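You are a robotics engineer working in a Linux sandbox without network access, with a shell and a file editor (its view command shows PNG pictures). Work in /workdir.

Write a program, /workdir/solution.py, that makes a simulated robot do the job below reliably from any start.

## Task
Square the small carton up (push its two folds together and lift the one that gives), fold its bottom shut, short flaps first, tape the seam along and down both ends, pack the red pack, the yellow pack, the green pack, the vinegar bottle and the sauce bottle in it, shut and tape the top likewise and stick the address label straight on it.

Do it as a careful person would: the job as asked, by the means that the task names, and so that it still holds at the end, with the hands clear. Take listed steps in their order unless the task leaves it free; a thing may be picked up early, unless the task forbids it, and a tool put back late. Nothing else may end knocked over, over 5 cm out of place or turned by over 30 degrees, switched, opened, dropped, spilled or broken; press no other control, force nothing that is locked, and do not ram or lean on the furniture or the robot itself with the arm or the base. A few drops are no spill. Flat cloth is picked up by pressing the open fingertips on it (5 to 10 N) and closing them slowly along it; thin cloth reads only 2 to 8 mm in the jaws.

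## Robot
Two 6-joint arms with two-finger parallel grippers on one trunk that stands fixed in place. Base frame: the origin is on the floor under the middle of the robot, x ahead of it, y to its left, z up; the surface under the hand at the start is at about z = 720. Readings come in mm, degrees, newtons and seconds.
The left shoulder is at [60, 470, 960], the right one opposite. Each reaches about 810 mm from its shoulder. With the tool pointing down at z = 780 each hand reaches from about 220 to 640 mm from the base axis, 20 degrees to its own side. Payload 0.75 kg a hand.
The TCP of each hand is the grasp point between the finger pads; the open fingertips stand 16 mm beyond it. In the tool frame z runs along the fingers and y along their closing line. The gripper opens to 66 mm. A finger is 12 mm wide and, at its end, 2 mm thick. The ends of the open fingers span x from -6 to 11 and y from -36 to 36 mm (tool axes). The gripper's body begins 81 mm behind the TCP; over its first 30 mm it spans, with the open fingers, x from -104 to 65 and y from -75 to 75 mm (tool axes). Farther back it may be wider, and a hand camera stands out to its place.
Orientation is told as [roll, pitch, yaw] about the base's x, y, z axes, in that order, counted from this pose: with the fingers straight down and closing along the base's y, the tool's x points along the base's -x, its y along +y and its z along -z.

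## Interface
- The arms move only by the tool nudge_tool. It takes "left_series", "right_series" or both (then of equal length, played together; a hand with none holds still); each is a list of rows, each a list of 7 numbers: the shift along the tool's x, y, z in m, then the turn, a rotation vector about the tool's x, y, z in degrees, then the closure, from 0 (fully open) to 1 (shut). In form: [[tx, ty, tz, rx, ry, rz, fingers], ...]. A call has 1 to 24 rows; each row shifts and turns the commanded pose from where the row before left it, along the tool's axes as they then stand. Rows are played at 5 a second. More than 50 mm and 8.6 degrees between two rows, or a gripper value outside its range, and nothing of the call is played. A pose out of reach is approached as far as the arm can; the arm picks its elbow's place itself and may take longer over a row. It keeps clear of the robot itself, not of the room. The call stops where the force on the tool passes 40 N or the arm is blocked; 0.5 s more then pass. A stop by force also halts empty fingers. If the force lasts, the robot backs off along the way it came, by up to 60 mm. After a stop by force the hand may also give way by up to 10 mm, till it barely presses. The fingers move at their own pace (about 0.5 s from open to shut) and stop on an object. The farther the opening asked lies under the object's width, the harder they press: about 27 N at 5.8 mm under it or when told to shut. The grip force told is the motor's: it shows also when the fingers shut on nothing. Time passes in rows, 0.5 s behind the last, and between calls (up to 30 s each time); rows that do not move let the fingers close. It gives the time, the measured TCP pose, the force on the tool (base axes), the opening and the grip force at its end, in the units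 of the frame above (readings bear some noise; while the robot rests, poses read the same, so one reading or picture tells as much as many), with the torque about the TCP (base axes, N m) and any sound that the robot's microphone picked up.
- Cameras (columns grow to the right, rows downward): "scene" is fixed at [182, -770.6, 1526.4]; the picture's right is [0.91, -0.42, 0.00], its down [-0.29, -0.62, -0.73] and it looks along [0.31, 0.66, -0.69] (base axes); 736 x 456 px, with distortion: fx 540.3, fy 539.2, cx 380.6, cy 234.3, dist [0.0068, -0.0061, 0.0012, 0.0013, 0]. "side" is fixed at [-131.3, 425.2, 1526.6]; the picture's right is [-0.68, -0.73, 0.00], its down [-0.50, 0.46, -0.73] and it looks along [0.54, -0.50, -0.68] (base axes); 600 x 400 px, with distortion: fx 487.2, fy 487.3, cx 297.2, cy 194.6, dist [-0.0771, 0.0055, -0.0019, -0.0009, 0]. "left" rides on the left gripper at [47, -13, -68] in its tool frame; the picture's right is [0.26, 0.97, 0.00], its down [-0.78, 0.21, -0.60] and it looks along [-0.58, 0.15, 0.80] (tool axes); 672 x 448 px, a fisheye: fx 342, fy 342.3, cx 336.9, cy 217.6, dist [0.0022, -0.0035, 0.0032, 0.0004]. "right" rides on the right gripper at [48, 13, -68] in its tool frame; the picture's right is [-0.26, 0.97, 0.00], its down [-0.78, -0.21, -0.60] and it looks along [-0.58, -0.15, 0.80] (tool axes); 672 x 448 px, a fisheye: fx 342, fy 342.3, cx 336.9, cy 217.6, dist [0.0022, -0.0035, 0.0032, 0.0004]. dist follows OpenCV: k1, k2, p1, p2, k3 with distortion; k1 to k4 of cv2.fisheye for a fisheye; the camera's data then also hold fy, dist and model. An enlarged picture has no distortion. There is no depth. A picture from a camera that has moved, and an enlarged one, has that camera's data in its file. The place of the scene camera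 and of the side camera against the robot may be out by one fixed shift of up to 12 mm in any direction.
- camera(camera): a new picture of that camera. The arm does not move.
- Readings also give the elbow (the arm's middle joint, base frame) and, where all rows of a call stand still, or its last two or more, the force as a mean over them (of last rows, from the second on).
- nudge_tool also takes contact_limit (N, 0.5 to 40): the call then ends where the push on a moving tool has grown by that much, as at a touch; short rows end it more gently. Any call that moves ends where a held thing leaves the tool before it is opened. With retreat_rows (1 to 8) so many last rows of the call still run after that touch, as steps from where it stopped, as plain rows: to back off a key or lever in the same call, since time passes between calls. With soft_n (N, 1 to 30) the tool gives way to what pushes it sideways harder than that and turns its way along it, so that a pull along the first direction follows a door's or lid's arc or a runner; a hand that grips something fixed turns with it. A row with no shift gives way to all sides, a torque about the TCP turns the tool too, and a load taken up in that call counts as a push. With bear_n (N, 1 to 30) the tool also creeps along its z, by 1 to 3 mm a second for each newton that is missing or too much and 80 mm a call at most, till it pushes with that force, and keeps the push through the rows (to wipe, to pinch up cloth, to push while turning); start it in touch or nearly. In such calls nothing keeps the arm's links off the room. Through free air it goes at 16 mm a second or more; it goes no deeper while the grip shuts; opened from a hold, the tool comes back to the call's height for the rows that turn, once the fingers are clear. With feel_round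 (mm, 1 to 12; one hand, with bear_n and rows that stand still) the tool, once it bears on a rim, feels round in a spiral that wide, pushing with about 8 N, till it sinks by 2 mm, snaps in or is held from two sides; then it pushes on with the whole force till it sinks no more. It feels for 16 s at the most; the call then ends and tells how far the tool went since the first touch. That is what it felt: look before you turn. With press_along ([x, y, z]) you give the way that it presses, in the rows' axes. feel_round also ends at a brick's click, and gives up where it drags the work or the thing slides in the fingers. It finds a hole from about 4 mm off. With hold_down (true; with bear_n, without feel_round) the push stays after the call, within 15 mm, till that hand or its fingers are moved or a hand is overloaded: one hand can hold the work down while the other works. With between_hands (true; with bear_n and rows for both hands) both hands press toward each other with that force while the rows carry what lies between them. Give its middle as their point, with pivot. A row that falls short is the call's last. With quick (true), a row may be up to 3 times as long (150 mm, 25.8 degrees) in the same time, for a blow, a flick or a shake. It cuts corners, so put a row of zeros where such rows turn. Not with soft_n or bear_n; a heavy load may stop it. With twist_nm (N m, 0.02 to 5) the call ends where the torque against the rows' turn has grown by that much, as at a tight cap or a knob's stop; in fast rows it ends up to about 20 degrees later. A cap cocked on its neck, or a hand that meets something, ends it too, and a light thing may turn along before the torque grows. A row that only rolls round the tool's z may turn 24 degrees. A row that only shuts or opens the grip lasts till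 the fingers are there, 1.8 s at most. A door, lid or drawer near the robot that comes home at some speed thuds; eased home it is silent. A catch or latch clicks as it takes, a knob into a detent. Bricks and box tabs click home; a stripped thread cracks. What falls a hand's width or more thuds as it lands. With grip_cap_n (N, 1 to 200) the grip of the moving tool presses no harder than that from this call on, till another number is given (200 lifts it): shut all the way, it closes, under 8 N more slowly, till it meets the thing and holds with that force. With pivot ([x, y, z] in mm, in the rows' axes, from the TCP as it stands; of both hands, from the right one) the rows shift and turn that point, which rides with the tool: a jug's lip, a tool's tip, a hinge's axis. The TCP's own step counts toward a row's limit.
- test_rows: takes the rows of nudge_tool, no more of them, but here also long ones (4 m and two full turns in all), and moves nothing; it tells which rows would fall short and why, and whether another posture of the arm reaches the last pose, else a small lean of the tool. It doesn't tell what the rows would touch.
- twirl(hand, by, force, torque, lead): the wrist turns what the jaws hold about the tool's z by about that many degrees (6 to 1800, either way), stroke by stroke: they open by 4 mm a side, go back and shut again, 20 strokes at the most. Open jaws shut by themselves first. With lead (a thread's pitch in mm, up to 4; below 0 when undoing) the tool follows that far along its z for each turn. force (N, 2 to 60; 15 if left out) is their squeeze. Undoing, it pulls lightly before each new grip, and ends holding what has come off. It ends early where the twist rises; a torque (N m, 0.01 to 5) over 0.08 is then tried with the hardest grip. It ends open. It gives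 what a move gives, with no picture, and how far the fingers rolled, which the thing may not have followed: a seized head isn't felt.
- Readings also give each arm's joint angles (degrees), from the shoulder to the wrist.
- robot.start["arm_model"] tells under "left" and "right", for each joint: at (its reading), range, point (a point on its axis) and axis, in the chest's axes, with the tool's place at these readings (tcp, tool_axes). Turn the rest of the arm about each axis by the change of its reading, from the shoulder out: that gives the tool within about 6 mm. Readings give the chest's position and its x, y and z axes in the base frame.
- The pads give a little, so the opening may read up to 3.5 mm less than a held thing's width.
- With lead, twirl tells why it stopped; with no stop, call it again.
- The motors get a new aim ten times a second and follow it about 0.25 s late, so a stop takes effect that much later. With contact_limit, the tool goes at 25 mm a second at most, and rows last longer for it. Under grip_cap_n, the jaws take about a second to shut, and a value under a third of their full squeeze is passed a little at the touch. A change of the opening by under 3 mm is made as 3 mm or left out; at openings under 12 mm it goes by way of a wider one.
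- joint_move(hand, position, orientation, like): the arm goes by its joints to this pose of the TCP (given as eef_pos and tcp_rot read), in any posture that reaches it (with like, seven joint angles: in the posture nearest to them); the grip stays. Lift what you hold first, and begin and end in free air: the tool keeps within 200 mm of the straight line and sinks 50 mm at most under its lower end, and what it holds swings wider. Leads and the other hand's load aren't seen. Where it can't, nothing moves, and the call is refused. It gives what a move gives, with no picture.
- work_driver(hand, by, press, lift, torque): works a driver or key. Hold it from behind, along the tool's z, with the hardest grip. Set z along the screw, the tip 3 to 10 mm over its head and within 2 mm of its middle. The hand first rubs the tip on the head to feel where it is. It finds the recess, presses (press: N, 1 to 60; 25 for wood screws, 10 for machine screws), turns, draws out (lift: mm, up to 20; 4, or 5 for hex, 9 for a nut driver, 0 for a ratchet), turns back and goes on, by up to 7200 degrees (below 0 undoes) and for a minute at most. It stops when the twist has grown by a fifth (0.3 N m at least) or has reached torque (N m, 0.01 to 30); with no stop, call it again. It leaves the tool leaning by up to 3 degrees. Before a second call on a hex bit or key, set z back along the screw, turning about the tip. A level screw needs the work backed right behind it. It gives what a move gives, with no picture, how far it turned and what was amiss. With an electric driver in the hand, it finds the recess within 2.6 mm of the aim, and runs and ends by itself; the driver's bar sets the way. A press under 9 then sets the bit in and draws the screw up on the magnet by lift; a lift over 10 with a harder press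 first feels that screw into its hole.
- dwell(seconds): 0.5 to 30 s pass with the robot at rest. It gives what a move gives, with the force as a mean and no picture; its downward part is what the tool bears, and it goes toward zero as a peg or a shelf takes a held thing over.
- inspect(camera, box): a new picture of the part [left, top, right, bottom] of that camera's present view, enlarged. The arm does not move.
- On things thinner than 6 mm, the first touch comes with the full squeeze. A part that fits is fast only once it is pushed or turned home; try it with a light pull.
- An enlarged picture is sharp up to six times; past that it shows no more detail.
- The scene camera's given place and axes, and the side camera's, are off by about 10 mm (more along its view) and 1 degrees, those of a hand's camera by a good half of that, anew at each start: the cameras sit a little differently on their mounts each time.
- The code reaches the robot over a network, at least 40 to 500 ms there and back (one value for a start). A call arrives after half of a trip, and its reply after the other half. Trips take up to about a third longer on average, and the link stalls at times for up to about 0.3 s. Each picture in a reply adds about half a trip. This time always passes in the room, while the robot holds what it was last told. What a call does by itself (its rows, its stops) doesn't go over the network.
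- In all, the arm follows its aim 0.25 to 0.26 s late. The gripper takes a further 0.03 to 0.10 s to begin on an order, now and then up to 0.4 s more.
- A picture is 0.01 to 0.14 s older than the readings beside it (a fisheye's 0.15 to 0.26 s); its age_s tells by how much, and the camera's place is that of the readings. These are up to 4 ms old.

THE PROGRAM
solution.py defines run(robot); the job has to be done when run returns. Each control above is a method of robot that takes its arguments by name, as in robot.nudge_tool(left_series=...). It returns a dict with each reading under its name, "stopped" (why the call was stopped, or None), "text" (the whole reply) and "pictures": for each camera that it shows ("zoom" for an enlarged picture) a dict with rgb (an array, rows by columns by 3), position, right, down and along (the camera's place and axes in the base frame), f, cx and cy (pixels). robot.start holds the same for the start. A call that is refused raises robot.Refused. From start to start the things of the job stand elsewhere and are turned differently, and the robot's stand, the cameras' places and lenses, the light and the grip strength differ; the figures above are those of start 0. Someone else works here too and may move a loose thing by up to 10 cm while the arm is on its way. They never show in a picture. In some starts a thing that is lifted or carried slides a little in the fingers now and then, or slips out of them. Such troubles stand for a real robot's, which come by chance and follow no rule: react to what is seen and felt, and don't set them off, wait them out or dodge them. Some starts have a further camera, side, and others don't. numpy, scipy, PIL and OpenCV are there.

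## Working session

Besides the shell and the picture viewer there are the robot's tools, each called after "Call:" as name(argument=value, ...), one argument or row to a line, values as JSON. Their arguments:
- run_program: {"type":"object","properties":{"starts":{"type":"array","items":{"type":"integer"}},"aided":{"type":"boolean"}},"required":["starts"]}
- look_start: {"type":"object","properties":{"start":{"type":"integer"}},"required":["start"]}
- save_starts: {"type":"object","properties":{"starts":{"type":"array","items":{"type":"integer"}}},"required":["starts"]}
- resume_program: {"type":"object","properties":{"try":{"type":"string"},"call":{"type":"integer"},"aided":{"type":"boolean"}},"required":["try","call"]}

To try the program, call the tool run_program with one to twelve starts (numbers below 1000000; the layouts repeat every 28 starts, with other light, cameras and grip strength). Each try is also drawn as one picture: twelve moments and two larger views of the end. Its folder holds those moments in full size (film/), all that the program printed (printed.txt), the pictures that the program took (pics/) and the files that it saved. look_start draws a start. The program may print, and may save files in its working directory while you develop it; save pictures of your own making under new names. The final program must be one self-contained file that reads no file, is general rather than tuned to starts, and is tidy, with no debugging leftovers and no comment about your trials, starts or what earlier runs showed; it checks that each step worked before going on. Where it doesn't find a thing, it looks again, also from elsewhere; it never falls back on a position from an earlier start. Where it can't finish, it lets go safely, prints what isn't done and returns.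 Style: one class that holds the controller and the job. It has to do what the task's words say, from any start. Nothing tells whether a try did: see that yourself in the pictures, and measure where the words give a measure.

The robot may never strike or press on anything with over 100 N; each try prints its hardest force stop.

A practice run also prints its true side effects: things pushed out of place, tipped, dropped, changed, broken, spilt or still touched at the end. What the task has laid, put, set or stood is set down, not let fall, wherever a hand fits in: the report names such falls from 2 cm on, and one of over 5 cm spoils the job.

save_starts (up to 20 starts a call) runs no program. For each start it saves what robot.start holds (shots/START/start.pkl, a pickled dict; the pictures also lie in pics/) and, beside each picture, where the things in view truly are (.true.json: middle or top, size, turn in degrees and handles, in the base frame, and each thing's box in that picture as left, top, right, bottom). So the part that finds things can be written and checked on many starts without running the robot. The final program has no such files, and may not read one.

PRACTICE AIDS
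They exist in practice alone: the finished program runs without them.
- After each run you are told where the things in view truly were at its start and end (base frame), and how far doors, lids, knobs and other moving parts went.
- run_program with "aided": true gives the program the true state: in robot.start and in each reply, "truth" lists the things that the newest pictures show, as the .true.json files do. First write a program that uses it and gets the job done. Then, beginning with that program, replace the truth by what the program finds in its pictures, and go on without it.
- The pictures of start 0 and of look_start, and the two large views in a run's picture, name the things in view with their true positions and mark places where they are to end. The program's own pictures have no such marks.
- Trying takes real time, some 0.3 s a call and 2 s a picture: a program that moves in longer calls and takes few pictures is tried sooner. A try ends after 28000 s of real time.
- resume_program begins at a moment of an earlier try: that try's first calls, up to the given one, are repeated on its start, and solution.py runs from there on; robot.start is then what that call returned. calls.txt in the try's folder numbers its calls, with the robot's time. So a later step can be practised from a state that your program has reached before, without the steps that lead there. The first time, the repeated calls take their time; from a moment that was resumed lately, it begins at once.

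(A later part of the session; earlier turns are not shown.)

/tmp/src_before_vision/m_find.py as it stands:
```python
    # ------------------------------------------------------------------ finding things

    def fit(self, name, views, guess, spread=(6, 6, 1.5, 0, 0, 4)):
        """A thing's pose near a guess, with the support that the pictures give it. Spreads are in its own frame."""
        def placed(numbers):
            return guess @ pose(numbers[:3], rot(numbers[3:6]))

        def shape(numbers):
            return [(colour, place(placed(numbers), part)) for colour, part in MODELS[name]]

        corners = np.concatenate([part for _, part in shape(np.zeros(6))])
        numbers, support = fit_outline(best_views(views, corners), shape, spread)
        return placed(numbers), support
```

Call:
run_program(
  starts=[0,3,7,12],
  aided=true,
)

```text
start 0: the program ran to its end; ended at 553 s after 283 calls; force stops 1, the hardest at 40 N; side effects: sampler back bottom is still touched; post gun is still touched; picture: runs/093_start0/film.png
truly, at the start (base frame, mm): small carton middle [460.0, -76.0, 722.0], turned -87.0 degrees; red pack middle [355.0, 174.0, 782.0], turned -14.0 degrees; small carton inside top [398.0, -80.0, 798.0], turned -87.0 degrees; yellow pack middle [370.0, 247.0, 782.0], turned -11.0 degrees; green pack middle [384.0, 321.0, 782.0], turned -8.0 degrees; vinegar bottle middle [454.0, 185.0, 772.0], turned -11.0 degrees; sauce bottle middle [472.0, 274.0, 772.0], turned -11.0 degrees; address label middle [460.0, -409.0, 795.0], turned -84.0 degrees; small carton left bottom flap middle [356.0, -47.0, 728.0], turned to 0.0 degrees (shut 90.0, open 0.0); small carton front bottom flap middle [354.0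, -82.0, 722.0], turned to 0.0 degrees (shut 90.0, open 0.0); small carton back bottom flap middle [363.0, -232.0, 731.0], turned to 0.0 degrees (shut 90.0, open 0.0); small carton left wall middle [458.0, -41.0, 728.0], turned to 2.0 degrees (shut 90.0, open 0.0); small carton right bottom flap middle [369.0, -267.0, 724.0], turned to -0.0 degrees (shut 90.0, open 0.0); sampler tray middle [409.0, 240.0, 727.0], turned -11.0 degrees; small carton back wall middle [469.0, -226.0, 731.0], turned to 178.0 degrees (shut 90.0, open 0.0); small carton left top flap middle [560.0, -35.0, 728.0], turned to 0.0 degrees (shut 90.0, open 0.0)
truly, at the end (base frame, mm): small carton middle [316.0, -157.0, 864.0], turned -43.0 degrees; red pack middle [355.0, 174.0, 782.0], turned -14.0 degrees; small carton inside top [368.0, -101.0, 926.0], turned -43.0 degrees; yellow pack middle [370.0, 247.0, 782.0], turned -11.0 degrees; green pack middle [384.0, 321.0, 782.0], turned -8.0 degrees; vinegar bottle middle [454.0, 185.0, 772.0], turned -11.0 degrees; sauce bottle middle [472.0, 274.0, 772.0], turned -11.0 degrees; address label middle [460.0, -409.0, 795.0], turned -84.0 degrees; small carton back bottom flap middle [395.0, -73.0, 932.0], turned to 90.3 degrees (shut 90.0, open 0.0); red tape gun middle [173.0, 55.0, 945.0], turned -45.0 degrees; small carton back wall middle [421.0, -45.0, 864.0], turned to 90.2 degrees (shut 90.0, open 0.0); small carton left bottom flap middle [315.0, -51.0, 928.0], turned to 90.0 degrees (shut 90.0, open 0.0); small carton front bottom flap middle [342.0, -129.0, 932.0], turned to 90.3 degrees (shut 90.0, open 0.0); small carton right bottom flap middle [423.0, -151.0, 928.0], turned to 90.0 degrees (shut 90.0, open 0.0); small carton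 left wall middle [287.0, -25.0, 864.0], turned to 89.8 degrees (shut 90.0, open 0.0); small carton right wall middle [451.0, -177.0, 864.0], turned to 89.8 degrees (shut 90.0, open 0.0)
truly, parts that move: small carton left bottom flap turns from 90 (shut) to 0 (open) degrees: 0 at the start, 0 to 99.4 on the way, 90 at the end; small carton front bottom flap turns from 90 (shut) to 0 (open) degrees: 0 at the start, 0 to 90.3 on the way, 90.3 at the end; small carton back bottom flap turns from 90 (shut) to 0 (open) degrees: 0 at the start, 0 to 90.3 on the way, 90.3 at the end; small carton left wall turns from 90 (shut) to 0 (open) degrees: 2 at the start, 2 to 135 on the way, 89.8 at the end; small carton right bottom flap turns from 90 (shut) to 0 (open) degrees: -0 at the start, -0 to 99.3 on the way, 90 at the end; small carton back wall turns from 90 (shut) to 0 (open) degrees: 178 at the start, 45 to 178 on the way, 90.2 at the end; small carton left top flap turns from 90 (shut) to 0 (open) degrees: 0 at the start, 0 to 0 on the way, 0 at the end; bench scale tare button slides from 0 (shut) to 2 (open) mm: -0 at the start, -0 to -0 on the way, -0 at the end

start 3: the program ran to its end; ended at 362 s after 215 calls; force stops 0; side effects: none; picture: runs/093_start3/film.png
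truly, at the start (base frame, mm): small carton middle [424.0, -32.0, 722.0], turned -83.0 degrees; red pack middle [249.0, 310.0, 782.0], turned -82.0 degrees; small carton inside top [362.0, -39.0, 798.0], turned -83.0 degrees; yellow pack middle [322.0, 324.0, 782.0], turned -79.0 degrees; green pack middle [396.0, 339.0, 782.0], turned -76.0 degrees; vinegar bottle middle [297.0, 222.0, 772.0], turned -79.0 degrees; sauce bottle middle [385.0, 240.0, 772.0], turned -79.0 degrees; address label middle [459.0, -381.0, 795.0], turned -83.0 degrees; small carton front bottom flap middle [318.0, -44.0, 722.0], turned to 0.0 degrees (shut 90.0, open 0.0); small carton left bottom flap middle [318.0, -9.0, 728.0], turned to 0.0 degrees (shut 90.0, open 0.0); small carton back bottom flap middle [336.0, -193.0, 731.0], turned to 0.0 degrees (shut 90.0, open 0.0); small carton left wall middle [420.0, 3.0, 728.0], turned to 2.0 degrees (shut 90.0, open 0.0); small carton back wall middle [441.0, -181.0, 731.0], turned to 178.0 degrees (shut 90.0, open 0.0); small carton right bottom flap middle [344.0, -228.0, 724.0], turned to -0.0 degrees (shut 90.0, open 0.0); small carton right wall middle [446.0, -216.0, 724.0], turned to 2.0 degrees (shut 90.0, open 0.0); small carton left top flap middle [522.0, 15.0, 728.0], turned to 0.0 degrees (shut 90.0, open 0.0)
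truly, at the end (base frame, mm): small carton middle [285.0, -173.0, 864.0], turned -42.0 degrees; red pack middle [249.0, 310.0, 782.0], turned -82.0 degrees; small carton inside top [336.0, -116.0, 926.0], turned -42.0 degrees; yellow pack middle [322.0, 324.0, 782.0], turned -79.0 degrees; green pack middle [396.0, 339.0, 782.0], turned -76.0 degrees; vinegar bottle middle [297.0, 222.0, 772.0], turned -79.0 degrees; sauce bottle middle [385.0, 240.0, 772.0], turned -79.0 degrees; address label middle [459.0, -381.0, 795.0], turned -83.0 degrees; red tape gun middle [502.0, -521.0, 749.0], turned 12.0 degrees; small carton back bottom flap middle [370.0, -84.0, 955.0], turned to 52.6 degrees (shut 90.0, open 0.0); label feeder middle [485.0, -378.0, 757.0], turned -83.0 degrees; small carton left bottom flap middle [282.0, -69.0, 929.0], turned to 88.4 degrees (shut 90.0, open 0.0); small carton back wall middle [391.0, -61.0, 864.0], turned to 92.0 degrees (shut 90.0, open 0.0); small carton front bottom flap middle [304.0, -152.0, 957.0], turned to 48.9 degrees (shut 90.0, open 0.0); small carton left wall middle [254.0, -43.0, 864.0], turned to 88.0 degrees (shut 90.0, open 0.0); small carton right bottom flap middle [394.0, -165.0, 929.0], turned to 88.6 degrees (shut 90.0, open 0.0)
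truly, parts that move: small carton front bottom flap turns from 90 (shut) to 0 (open) degrees: 0 at the start, -0.1 to 90.3 on the way, 48.9 at the end; small carton left bottom flap turns from 90 (shut) to 0 (open) degrees: 0 at the start, 0 to 100.2 on the way, 88.4 at the end; small carton back bottom flap turns from 90 (shut) to 0 (open) degrees: 0 at the start, -0.1 to 90.3 on the way, 52.6 at the end; small carton left wall turns from 90 (shut) to 0 (open) degrees: 2 at the start, 2 to 135 on the way, 88 at the end; small carton back wall turns from 90 (shut) to 0 (open) degrees: 178 at the start, 45 to 178 on the way, 92 at the end; small carton right bottom flap turns from 90 (shut) to 0 (open) degrees: -0 at the start, -0 to 100.2 on the way, 88.6 at the end; small carton right wall turns from 90 (shut) to 0 (open) degrees: 2 at the start, 2 to 135 on the way, 88 at the end; small carton left top flap turns from 90 (shut) to 0 (open) degrees: 0 at the start, 0 to 0 on the way, 0 at the end

start 7: the program ran to its end; ended at 242 s after 186 calls; force stops 0; side effects: none; picture: runs/093_start7/film.png
truly, at the start (base frame, mm): small carton middle [363.0, -38.0, 722.0], turned -64.0 degrees; red pack middle [360.0, 336.0, 782.0], turned -92.0 degrees; small carton inside top [307.0, -65.0, 798.0], turned -64.0 degrees; yellow pack middle [435.0, 338.0, 782.0], turned -89.0 degrees; green pack middle [510.0, 340.0, 782.0], turned -86.0 degrees; vinegar bottle middle [392.0, 242.0, 772.0], turned -89.0 degrees; sauce bottle middle [482.0, 244.0, 772.0], turned -89.0 degrees; address label middle [455.0, -364.0, 795.0], turned -87.0 degrees; small carton left bottom flap middle [255.0, -50.0, 728.0], turned to 0.0 degrees (shut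 90.0, open 0.0); small carton left wall middle [347.0, -6.0, 728.0], turned to 2.0 degrees (shut 90.0, open 0.0); small carton front bottom flap middle [267.0, -84.0, 722.0], turned to 0.0 degrees (shut 90.0, open 0.0); small carton left top flap middle [439.0, 39.0, 728.0], turned to 0.0 degrees (shut 90.0, open 0.0); small carton back bottom flap middle [332.0, -219.0, 731.0], turned to 0.0 degrees (shut 90.0, open 0.0); small carton back wall middle [428.0, -172.0, 731.0], turned to 178.0 degrees (shut 90.0, open 0.0); small carton front top flap middle [458.0, 9.0, 722.0], turned to 0.0 degrees (shut 90.0, open 0.0); sampler tray middle [436.0, 298.0, 727.0], turned -89.0 degrees
truly, at the end (base frame, mm): small carton middle [383.0, -29.0, 722.0], turned -65.0 degrees; red pack middle [360.0, 336.0, 782.0], turned -92.0 degrees; small carton inside top [326.0, -56.0, 798.0], turned -65.0 degrees; yellow pack middle [435.0, 338.0, 782.0], turned -89.0 degrees; green pack middle [510.0, 340.0, 782.0], turned -86.0 degrees; vinegar bottle middle [392.0, 242.0, 772.0], turned -89.0 degrees; sauce bottle middle [482.0, 244.0, 772.0], turned -89.0 degrees; address label middle [455.0, -364.0, 795.0], turned -87.0 degrees; label feeder middle [481.0, -362.0, 757.0], turned -87.0 degrees; small carton right bottom flap middle [369.0, -240.0, 725.0], turned to 0.4 degrees (shut 90.0, open 0.0); small carton back bottom flap middle [351.0, -210.0, 731.0], turned to -0.1 degrees (shut 90.0, open 0.0); small carton left top flap middle [460.0, 47.0, 728.0], turned to 0.0 degrees (shut 90.0, open 0.0); small carton back wall middle [447.0, -165.0, 731.0], turned to 178.0 degrees (shut 90.0, open 0.0); small carton left wall middle [368.0, 3.0, 728.0], turned to 2.0 degrees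 (shut 90.0, open 0.0); small carton front top flap middle [479.0, 16.0, 722.0], turned to 0.1 degrees (shut 90.0, open 0.0); sampler tray middle [436.0, 298.0, 727.0], turned -89.0 degrees
truly, parts that move: small carton left bottom flap turns from 90 (shut) to 0 (open) degrees: 0 at the start, -0.3 to 0 on the way, -0.3 at the end; small carton left wall turns from 90 (shut) to 0 (open) degrees: 2 at the start, 2 to 2.5 on the way, 2 at the end; small carton front bottom flap turns from 90 (shut) to 0 (open) degrees: 0 at the start, 0 to 0.7 on the way, 0.6 at the end; small carton left top flap turns from 90 (shut) to 0 (open) degrees: 0 at the start, -0.6 to 0 on the way, 0 at the end; small carton back bottom flap turns from 90 (shut) to 0 (open) degrees: 0 at the start, -0.2 to 0.2 on the way, -0.1 at the end; small carton back wall turns from 90 (shut) to 0 (open) degrees: 178 at the start, 177.5 to 178 on the way, 178 at the end; small carton front top flap turns from 90 (shut) to 0 (open) degrees: 0 at the start, 0 to 0.9 on the way, 0.1 at the end; small carton back top flap turns from 90 (shut) to 0 (open) degrees: 0 at the start, -0.3 to 0.3 on the way, 0.3 at the end

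start 12: the program ran to its end; ended at 968 s after 594 calls; force stops 0; side effects: none; picture: runs/093_start12/film.png
truly, at the start (base frame, mm): small carton middle [363.0, -131.0, 722.0], turned -68.0 degrees; red pack middle [285.0, 213.0, 782.0], turned -61.0 degrees; small carton inside top [306.0, -154.0, 798.0], turned -68.0 degrees; yellow pack middle [348.0, 252.0, 782.0], turned -58.0 degrees; green pack middle [412.0, 292.0, 782.0], turned -55.0 degrees; vinegar bottle middle [360.0, 148.0, 772.0], turned -58.0 degrees; sauce bottle middle [437.0, 195.0, 772.0], turned -58.0 degrees; address label middle [467.0, -456.0, 795.0], turned -92.0 degrees; small carton left wall middle [350.0, -98.0, 728.0], turned to 2.0 degrees (shut 90.0, open 0.0); sampler tray middle [369.0, 218.0, 727.0], turned -58.0 degrees; small carton left bottom flap middle [255.0, -136.0, 728.0], turned to 0.0 degrees (shut 90.0, open 0.0); small carton front bottom flap middle [265.0, -170.0, 722.0], turned to 0.0 degrees (shut 90.0, open 0.0); small carton left top flap middle [446.0, -60.0, 728.0], turned to 0.0 degrees (shut 90.0, open 0.0); small carton front top flap middle [462.0, -91.0, 722.0], turned to 0.0 degrees (shut 90.0, open 0.0); small carton back wall middle [419.0, -270.0, 731.0], turned to 178.0 degrees (shut 90.0, open 0.0); small carton back bottom flap middle [320.0, -309.0, 731.0], turned to 0.0 degrees (shut 90.0, open 0.0)
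truly, at the end (base frame, mm): small carton middle [418.0, -75.0, 790.0], turned -42.0 degrees; red pack middle [327.0, -101.0, 783.0], turned 39.0 degrees; small carton inside top [367.0, -132.0, 728.0], turned -42.0 degrees; yellow pack middle [363.0, -136.0, 780.0], turned -132.0 degrees; green pack middle [406.0, -168.0, 783.0], turned 58.0 degrees; vinegar bottle middle [251.0, 79.0, 766.0], turned 92.0 degrees; sauce bottle middle [437.0, 195.0, 772.0], turned -58.0 degrees; address label middle [467.0, -456.0, 795.0], turned -92.0 degrees; small carton left top flap middle [285.0, -58.0, 892.0], turned to 0.0 degrees (shut 90.0, open 0.0); small carton left wall middle [285.0, -58.0, 790.0], turned to 89.0 degrees (shut 90.0, open 0.0); small carton left bottom flap middle [313.0, -83.0, 725.0], turned to 89.7 degrees (shut 90.0, open 0.0); small carton front top flap middle [418.0, -76.0, 896.0], turned to 1.2 degrees (shut 90.0, open 0.0); sampler tray middle [369.0, 218.0, 727.0], turned -58.0 degrees; small carton front bottom flap middle [393.0, -103.0, 722.0], turned to 90.0 degrees (shut 90.0, open 0.0); small carton back top flap middle [318.0, -190.0, 896.0], turned to 1.2 degrees (shut 90.0, open 0.0); small carton back wall middle [317.0, -191.0, 790.0], turned to 91.0 degrees (shut 90.0, open 0.0)
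truly, parts that move: small carton left wall turns from 90 (shut) to 0 (open) degrees: 2 at the start, 2 to 135 on the way, 89 at the end; small carton left bottom flap turns from 90 (shut) to 0 (open) degrees: 0 at the start, 0 to 100.7 on the way, 89.7 at the end; small carton front bottom flap turns from 90 (shut) to 0 (open) degrees: 0 at the start, 0 to 90.3 on the way, 90 at the end; small carton left top flap turns from 90 (shut) to 0 (open) degrees: 0 at the start, 0 to 0 on the way, 0 at the end; small carton front top flap turns from 90 (shut) to 0 (open) degrees: 0 at the start, 0 to 1.4 on the way, 1.2 at the end; small carton back wall turns from 90 (shut) to 0 (open) degrees: 178 at the start, 45 to 178 on the way, 91 at the end; small carton back bottom flap turns from 90 (shut) to 0 (open) degrees: 0 at the start, 0 to 90.3 on the way, 90 at the end; bench scale tare button slides from 0 (shut) to 2 (open) mm: -0 at the start, -0 to -0 on the way, -0 at the end
```

```bash
cd /workdir; grep -v '^      ' runs/093_start12/log.txt | cut -c1-210
```

```text
== 0 finding the things call 0 t 0 cpu 1
agreeing 1826
   saw flat carton [36, 40, 41] 0.41 at [ 393 -198  719] -68 err [ 2.4  2.2 -1.1] -0.1
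   saw tray [36, 40, 41] 0.46 at [367 220 720] 122
   saw label [36, 40, 41] 0.33 at [ 471 -452  793] -91 err [ 4.4  3.6 -1.6] 0.8
   saw gun [36, 40, 41] 0.37 at [ 505 -618  719] 12 err [ 2.6  3.4 -0.9] 0.2
   saw card [36, 40, 41] 0.15 at [ 653 -382  723] 7
   saw red pack [36, 40, 41] 0.48 at [282 215 726] 119 err [-2.6  1.6 -0.1] 0.2
   saw yellow pack [36, 40, 41] 0.32 at [346 253 727] 122 err [-2.   1.2  0.7] -0.3
   saw green pack [36, 40, 41] 0.46 at [409 293 725] 125 err [-2.7  0.8 -1.3] 0.1
   saw vinegar bottle [36, 40, 41] 0.30 at [358 149 727] 0 err [-1.7  1.3  0.8] 0.0
   saw sauce bottle [36, 40, 41] 0.30 at [434 197 725] 0 err [-2.6  1.7 -1.1] 0.0
zero [-1.7 -0.  -0.1  3.4  1.9 -1.2] [ 1.1  0.4 -0.3 -1.8 -0.8 -1.2]
== 1 squaring the carton up call 41 t 51 cpu 26
   saw flat carton [47, 48] 0.32 at [ 392 -202  717] -66 moved [-1.9 -3.2 -1.9] 1.6 err [-1.4 -1.8 -3. ] 1.5
   saw flat carton [57, 58] 0.37 at [ 351 -179  720] -83 moved [ 9.3 -3.1  1.5] 3.3 err [0.3 3.1 0.4] 0.2
   saw flat carton [64, 65] 0.36 at [ 354 -183  720] -83 moved [ 3.2 -4.  -0.8] -0.3 err [ 3.9 -0.9 -0.4] -0.1
   saw box [102, 103] 0.30 at [ 359 -252  801] -82 moved [-4.   5.5  4.6] 1.3 err [0.8 5.7 3.8] 0.2 sh -1 [-1 -1  0 -1  0 -2  0  0] | lw:92 rw:92
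== 2 standing it bottom up call 103 t 176 cpu 32
station [ 340. -115.  -41.] 30
carry [ 384.4 -183.7  -80. ] 0 30 {'left': (65, -15.0, -15.0, np.int64(1)), 'right': (58, 0, 0, np.int64(1))}
   saw box [107, 108] 0.26 at [ 362 -252  801] -82 moved [3.  0.2 0.5] -0.1 err [3.8 5.9 4.3] 0.1 sh -1 [-1 -3  0 -1 -1 -2  0  0] | lw:92 rw:92
   saw box [126, 127] 0.27 at [ 384 -182  802] -80 moved [0.  1.2 3.5] 0.1 err [0.4 2.5 4.5] 1.1 sh 0 [-1 -3  0  0 -1 -2 -1  0] | lw:90 rw:90
carry [ 340. -115.  -41.] -90 22 {'left': (65, 15.0, -75.0, np.int64(-1)), 'right': (58, 0, 0, np.int64(1))}
   saw box [130, 131] 0.25 at [ 387 -182  800] -81 moved [ 2.3  0.8 -1.4] -0.8 err [2.7 3.3 3.2] 0.3 sh 1 [-2 -3  0  1 -1 -2 -1 -2] | lw:90 rw:90
   saw box [153, 154] 0.23 at [ 337 -114  865] -41 moved [-3.1  1.   1.2] -0.2 err [1.6 3.5 1.2] 0.8 sh 1 [-1 -2 -1  0 -3 -2  1 -3] | lw:89 rw:89
== 3 folding the bottom call 154 t 269 cpu 49
station room 30 0
   saw box [159, 160] 0.20 at [ 339 -113  864] -41 moved [ 1.9  0.6 -1.4] -0.2 err [ 3.3  4.3 -0.2] 0.7 sh 1 [-1 -1  0  0 -3 -2  1 -2] | lw:89 rw:89
   saw box [232, 233] 0.24 at [ 338 -114  865] -42 moved [-0.5 -1.1  1.4] -0.7 err [3.1 1.8 1.2] -0.0 sh 1 [-2 -1 -1  1 87 87 48 52] | bbf:52 fbf:48 lbf:87 lw:89 rbf:88 rw:89
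== 4 taping the bottom call 233 t 394 cpu 52
station room 31 0
   saw gun [238] 0.27 at [ 506 -617  720] 13 moved [1.2 0.5 1. ] 0.9 err [3.8 3.9 0.1] 1.2
   grip gun 0.33 [0.7 1.5 2. ] [-0.3 -3.9  0.4]
   saw box [254] 0.34 at [ 338 -113  866] -42 moved [0.1 1.5 1.1] -0.2 err [3.  3.5 2.2] -0.2 sh 1 [-2 -1 -1  1 87 87 47 50] | bbf:52 fbf:48 lbf:87 lw:89 rbf:88
   grip gun 0.18 [-1.8 -0.1 -4.7] [-0.1  2.7 -0. ]
   saw box [319, 320] 0.22 at [ 339 -114  864] -41 moved [ 0.4 -1.1 -2. ] 0.8 err [4.1 2.7 0.2] 0.5 sh 1 [-3 -1 -1  0 90 90 90 90] | bbf:90 fbf:90 lbf:90 lw:89 rbf:90 rw:89
taped [np.float64(1.0)]
== 5 turning the carton upright call 320 t 536 cpu 55
station [ 370. -130.  -41.] 29
carry [ 389.4 -122.   -80. ] -90 6 {'left': (65, 45.0, -45.0, np.int64(-1)), 'right': (58, 0, 0, np.int64(1))}
   saw box [325, 326] 0.30 at [ 340 -114  866] -40 moved [0.9 0.2 2.2] 2.0 err [7.  1.3 2.4] 2.5 sh 1 [-3 -1 -1  0 90 90 90 90] | bbf:90 fbf:90 lbf:90 lw:89 rbf:90 rw:89
   saw box [347, 348] 0.31 at [ 386 -121  801] -80 moved [-3.1  0.6  3.5] 0.1 err [1.3 2.6 1.5] 1.1 sh 1 [-1 -2  1  0 90 90 90 90] | fbf:90 ftf:1 lbf:90 lw:89 rbf:90 rw:89
carry [ 370. -130.  -41.] -90 16 {'left': (58, 30.0, -60.0, np.int64(-1)), 'right': (58, 0, 25, np.int64(1))}
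   saw box [352, 353] 0.29 at [ 388 -122  801] -79 moved [ 1.6 -0.8 -0.3] 0.8 err [2.9 1.8 1.2] 1.9 sh 1 [-2 -2  1  0 90 90 90 90] | fbf:90 ftf:1 lbf:90 lw:89 rbf:90 rw:89
   saw box [373, 374] 0.24 at [ 369 -129  791] -41 moved [-0.5  0.7  1.1] -0.2 err [0.9 2.1 1.1] 0.8 sh 1 [-3 -1 -1  0 90 90 90 90] | btf:1 ftf:1 lw:89 rbf:90 rw:89
== 6 packing the red pack call 374 t 642 cpu 77
red pack relay [250.  60.] -90
   saw red pack [378] 0.44 at [283 213 725] 119 moved [ 0.7 -1.3 -0.7] 0.1 err [-1.9  0.3 -0.8] 0.3
   inhand 390 3.0
   saw red pack [407] 0.37 at [251  58 720] -90 moved [ 0.6 -1.6 -0.1] -0.3 err [ 0.6 -0.6 -0.1] 0.7
   saw box [419] 0.27 at [ 369 -128  791] -42 moved [-0.4  0.9 -0.6] -0.3 err [0.8 2.7 0.6] 0.5 sh 1 [-3 -1 -1 -1 90 90 90 90] | btf:1 fbf:90 ftf:1 lbf:90 lw:89
   inhand 429 3.0
   packed red pack 440 0.39 [ -1.4 -13.4  -0.4] true [-49.6  -7.3  -7.6] 0
== 7 packing the yellow pack call 441 t 741 cpu 78
yellow pack relay [250.  60.] -90
   saw yellow pack [446] 0.43 at [345 255 727] -58 moved [-1.4  1.8 -0.2] 0.5 err [-3.5  3.   0.6] 0.2
   inhand 458 3.0
   saw yellow pack [470] 0.31 at [251  60 720] -90 moved [ 0.7  0.4 -0.1] -0.1 err [ 0.7  1.4 -0.1] 0.9
   saw box [481] 0.28 at [ 369 -129  790] -42 moved [ 0.2 -0.3 -0.2] 0.0 err [1.  2.4 0.4] 0.5 sh 1 [-2 -1 -1 -1 90 90 90 90] | btf:1 fbf:90 ftf:1 lbf:90 lw:89
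   inhand 489 3.0
   packed yellow pack 500 0.33 [-0.2 -0.7 -0.1] true [  0.2  -9.6 -10.4] 0
== 8 packing the green pack call 501 t 828 cpu 80
green pack relay [250.  60.] -90
   saw green pack [505] 0.42 at [410 294 725] 125 moved [ 0.9  0.8 -0. ] -0.1 err [-1.8  1.6 -1.3] -0.0
   inhand 518 3.0
   saw green pack [533] 0.31 at [252  59 720] -90 moved [ 1.7 -0.7 -0.1] -0.1 err [ 0.7  1.3 -0.1] 0.9
   saw box [544] 0.26 at [ 369 -129  790] -42 moved [-0.2  0.1 -0.4] 0.0 err [0.8 2.5 0.1] 0.5 sh 1 [-2 -1 -1 -1 90 90 90 90] | btf:1 fbf:90 ftf:1 lbf:90 lw:89
   inhand 552 3.0
   packed green pack 563 0.13 [-1.2 11.1  0.2] true [53.7 -5.  -7.1] 0
== 9 packing the vinegar bottle call 564 t 920 cpu 81
vinegar bottle relay [250.  80.] 0
   saw vinegar bottle [568] 0.20 at [358 150 727] -150 moved [0.1 1.  0.3] 0.0 err [-1.6  2.3  1.1] 0.0
   inhand 581 20.4
   MISS vinegar bottle [594] 0.14 at [251  80 720] -90 moved [ 0.8 -0.2  0. ] 0.0 err [-0.2  0.8  0. ] 0.0
   at call 594 in confirm < hover < pick < pack < <lambda>
GIVEN UP packing the vinegar bottle the vinegar bottle is not where it was
FAILED packing the vinegar bottle
```

```bash
cd /workdir; for s in 0 3 7; do echo "#### $s"; grep -v '^      ' runs/093_start$s/log.txt | sed -n '14,$p' | cut -c1-190 | tail -14; done; tail -16 runs/093_start0/log.txt | cut -c1-190
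```

```text
#### 0
== 3 folding the bottom call 143 t 294 cpu 51
station room 23 0
   saw box [148, 149] 0.20 at [ 371 -103  863] -41 moved [ 0.3 -2.1  0.5] 0.3 err [ 1.  -0.1 -0.7] 0.8 sh -2 [-2  0 -1 -1 -3 -1  0 -2] | lw:92 rw:92
   saw box [222, 223] 0.24 at [ 373 -105  863] -43 moved [ 1.3 -1.8 -0.2] -1.9 err [ 5.5 -2.2 -0.9] -0.1 sh -2 [-3  1 -1 -1 87 87 47 51] | bbf:51 fbf:48 lbf:87 lw:90 rbf:87 rw:90
== 4 taping the bottom call 223 t 438 cpu 54
station room 21 0
   saw gun [227] 0.24 at [ 551 -572  720] 12 moved [2.2 0.9 0.6] 0.4 err [-0.8 -1.3  0.2] 0.3
   grip gun 0.25 [-1.3  0.6  1. ] [-0.2  0.7  0.4]
   saw box [239] 0.37 at [ 370 -102  864] -43 moved [-2.8  2.6  1.1] -0.2 err [2.5 0.6 0.2] -0.4 sh -2 [-3  1 -1 -1 87 87 47 49] | bbf:51 fbf:48 lbf:87 lw:90 rbf:87
   grip gun 0.12 [-1.2  0.2 -1.7] [-0.  -0.7  0. ]
   STOP 283 stopped in row 4 (right hand): the force on the tool passed its limit at 40 N (the readings are from after the stop); the commanded pose is 
   at call 283 in drive < follow < move < shift < tape_seam
GIVEN UP taping the bottom a move ended early (stopped in row 4 (right hand): the force on the tool passed its limit at 40 N (the readings are from after the stop); the commanded pose is now
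FAILED taping the bottom
#### 3
station [ 340. -115.  -41.] 30
carry [ 340. -115.  -41.] -90 31 {'left': (65, 30.0, -60.0, np.int64(-1)), 'right': (58, 0, 0, np.int64(1))}
   saw box [108, 109] 0.24 at [ 411 -140  799] -94 moved [3.5 0.9 0.7] -1.0 err [0.  4.7 1.5] -1.5 sh -2 [-2 -3  0 -1 -2 -2  0  1] | lw:92 rw:92
   saw box [131, 132] 0.25 at [ 339 -115  863] -40 moved [-1.  -0.1 -1.2] 0.7 err [-1.5  3.7 -1.2] -0.3 sh 0 [-2 -1 -1  0 -2 -3  0 -2] | lw:90 rw:90
== 3 folding the bottom call 132 t 230 cpu 41
station room 29 0
   saw box [136, 137] 0.17 at [ 339 -115  861] -41 moved [ 0.   0.  -1.9] -0.5 err [-2.1  4.2 -3.1] -0.8 sh 0 [-1 -2 -1 -1 -2 -3  0 -1] | lw:90 rw:90
   saw box [210, 211] 0.21 at [ 338 -118  863] -42 moved [-0.6 -2.8  1.7] -0.8 err [ 3.5 -0.9 -1.4] 0.3 sh 0 [-4 -1 -1  0 87 87 48 51] | bbf:53 fbf:49 lbf:88 lw:88 rbf:89 rw:88
== 4 taping the bottom call 211 t 352 cpu 44
station room 31 0
   MISS gun [215] 0.17 at [ 499 -520  717] 12 moved [2.2 1.4 0.2] -0.3 err [-3.2  0.7 -3.1] -0.2
   at call 215 in confirm < hover < take_gun < tape_seam
GIVEN UP taping the bottom the gun is not where it was
FAILED taping the bottom
#### 7
== 1 squaring the carton up call 41 t 44 cpu 28
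   saw flat carton [48, 49] 0.41 at [ 392 -104  717] -62 moved [-2.6 -2.9 -2. ] 1.4 err [-5.7  0.2 -2.7] 1.8
   saw flat carton [58, 59] 0.44 at [398 -60 718] -62 moved [ 3.4 -3.9 -1.5] 1.4 err [-1.6  2.  -2.1] 0.8
   saw flat carton [63, 64] 0.40 at [398 -61 720] -61 moved [-0.6 -0.5  1.9] 1.1 err [-3.5  0.8 -0.2] 1.9
   saw flat carton [88, 89] 0.46 at [403 -66 718] -62 moved [ 5.3 -4.9 -2. ] -0.9 err [-2.3  2.4 -2.3] 1.1
   saw flat carton [94, 95] 0.41 at [403 -66 720] -61 moved [ 0.1 -0.6  2.4] 1.2 err [-3.5  1.1  0.1] 2.2
   saw flat carton [120, 121] 0.44 at [404 -72 718] -63 moved [ 0.6 -5.2 -2.5] -2.1 err [-1.5  3.2 -2.4] 1.1
   saw flat carton [128, 129] 0.43 at [402 -73 718] -62 moved [-1.6 -1.   0.6] 1.3 err [-4.5  1.4 -1.8] 2.4
   saw flat carton [154, 155] 0.43 at [403 -76 718] -64 moved [ 1.2 -3.7  0. ] -1.9 err [-1.1  0.9 -1.7] 0.5
   saw flat carton [159, 160] 0.41 at [403 -75 719] -62 moved [-0.2  0.9  0.9] 1.3 err [-2.8  0.9 -0.9] 1.8
   saw flat carton [185, 186] 0.45 at [414 -94 717] -64 moved [ 10.9 -18.2  -1.7] -1.6 err [-2.1  2.7 -2.5] 1.2
   at call 186 in square_up
GIVEN UP squaring the carton up the carton stays flat
FAILED squaring the carton up
      271 [38 83 78  0 -8] [-5.  0. -0.] roller [38.   0.1 82.7] F [ 1 -2  2] w 22.0 | bf:90 rw:90 c[316, -157, 864] -43 90 heard: rip
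      272 [ 5 83 67  0 -8] [-5.  0.  1.] roller [-3.5 -0.1 82.2] F [ 2 -4  2] w 21.6 | bf:90 rw:90 c[316, -157, 864] -43 90 heard: rip
      273 [-30  83  56   0  -7] [-5.  0.  1.] roller [-41.4   0.5  81. ] F [ 3 -3 -1] w 21.6 | bf:90 rw:90 c[316, -157, 864] -43 90 heard: rip
      274 [-62  83  47   0  -7] [-5.  0.  2.] roller [-74.4   0.6  80. ] F [ 4 -5  1] w 21.6 | bf:90 rw:90 c[316, -157, 864] -43 90 heard: rip
      275 [-94  83  38   0  -7] [-5.  0.  3.] roller [-105.9    1.    79.2] F [ 5 -5  0] w 21.6 | bf:90 rw:90 c[316, -157, 864] -43 90 heard: rip
      276 [-122   83   32    0   -7] [-5.  0.  3.] roller [-143.9   -1.3   63.4] F [ 6 -6 -6] w 21.6 | bf:90 rw:90 c[316, -157, 864] -43 90
      277 [-126   54   31    2    0] [-5.  0.  3.] roller [-126.9    0.3   56.7] F [-11   9  -3] w 21.6 | bf:90 rw:90 c[316, -157, 864] -43 90
      278 [-124   51   30    7    0] [-1.  0.  3.] roller [-120.6   -0.5   59.7] F [-11   6  -4] w 22.0 | bf:90 rw:90 c[316, -157, 864] -43 90 heard: rip
      279 [-124   48   30    7    0] [3. 0. 3.] roller [-116.3    0.    57.8] F [-15   7  -3] w 22.8 | bf:90 rw:90 c[316, -157, 864] -43 90
      280 [-124    8   30    7    0] [5. 0. 3.] roller [-115.5   -1.4   19. ] F [-12   4  -3] w 23.2 | bf:90 rw:90 c[316, -157, 864] -43 90 heard: rip
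      281 [-138    8   30    0    0] [5. 0. 3.] roller [-135.3    0.6   15.2] F [ 6 -5 -4] w 22.8 | bf:90 rw:90 c[316, -157, 864] -43 90
      282 [-160    8   30    0    0] [5. 0. 3.] roller [-155.8    1.6   15.1] F [ 7 -6 -4] w 22.8 | bf:90 rw:90 c[316, -157, 864] -43 90
   STOP 283 stopped in row 4 (right hand): the force on the tool passed its limit at 40 N (the readings are from after the stop); the commanded pose is 
   at call 283 in drive < follow < move < shift < tape_seam
GIVEN UP taping the bottom a move ended early (stopped in row 4 (right hand): the force on the tool passed its limit at 40 N (the readings are from after the stop); the commanded pose is now
FAILED taping the bottom
```

```bash
cd /workdir; ls; wc -l src/*.py
```

```text
__pycache__
arm.py
boxlib.py
build.py
cal
dev.py
dv.py
gunlib.py
job.py
kin.py
mock.py
pics
plan.py
runs
shots
solution.py
src
st.pkl
st026.pkl
st030.pkl
st032.pkl
st036.pkl
st038.pkl
st039.pkl
st041.pkl
st041a.pkl
st042.pkl
st043.pkl
st045.pkl
st048.pkl
st051.pkl
st052.pkl
st054.pkl
st057.pkl
st058.pkl
st060.pkl
start0
tools
view
   183 src/a_base.py
    43 src/b_const.py
    78 src/c_optics.py
    89 src/d_shapes.py
   200 src/e_models.py
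   164 src/m_carry.py
   147 src/m_control.py
    92 src/m_find.py
   124 src/m_flaps.py
    67 src/m_hold.py
    48 src/m_job.py
    80 src/m_label.py
    75 src/m_pack.py
   107 src/m_plan.py
   121 src/m_sight.py
   139 src/m_square.py
    82 src/m_tape.py
  1839 total
```

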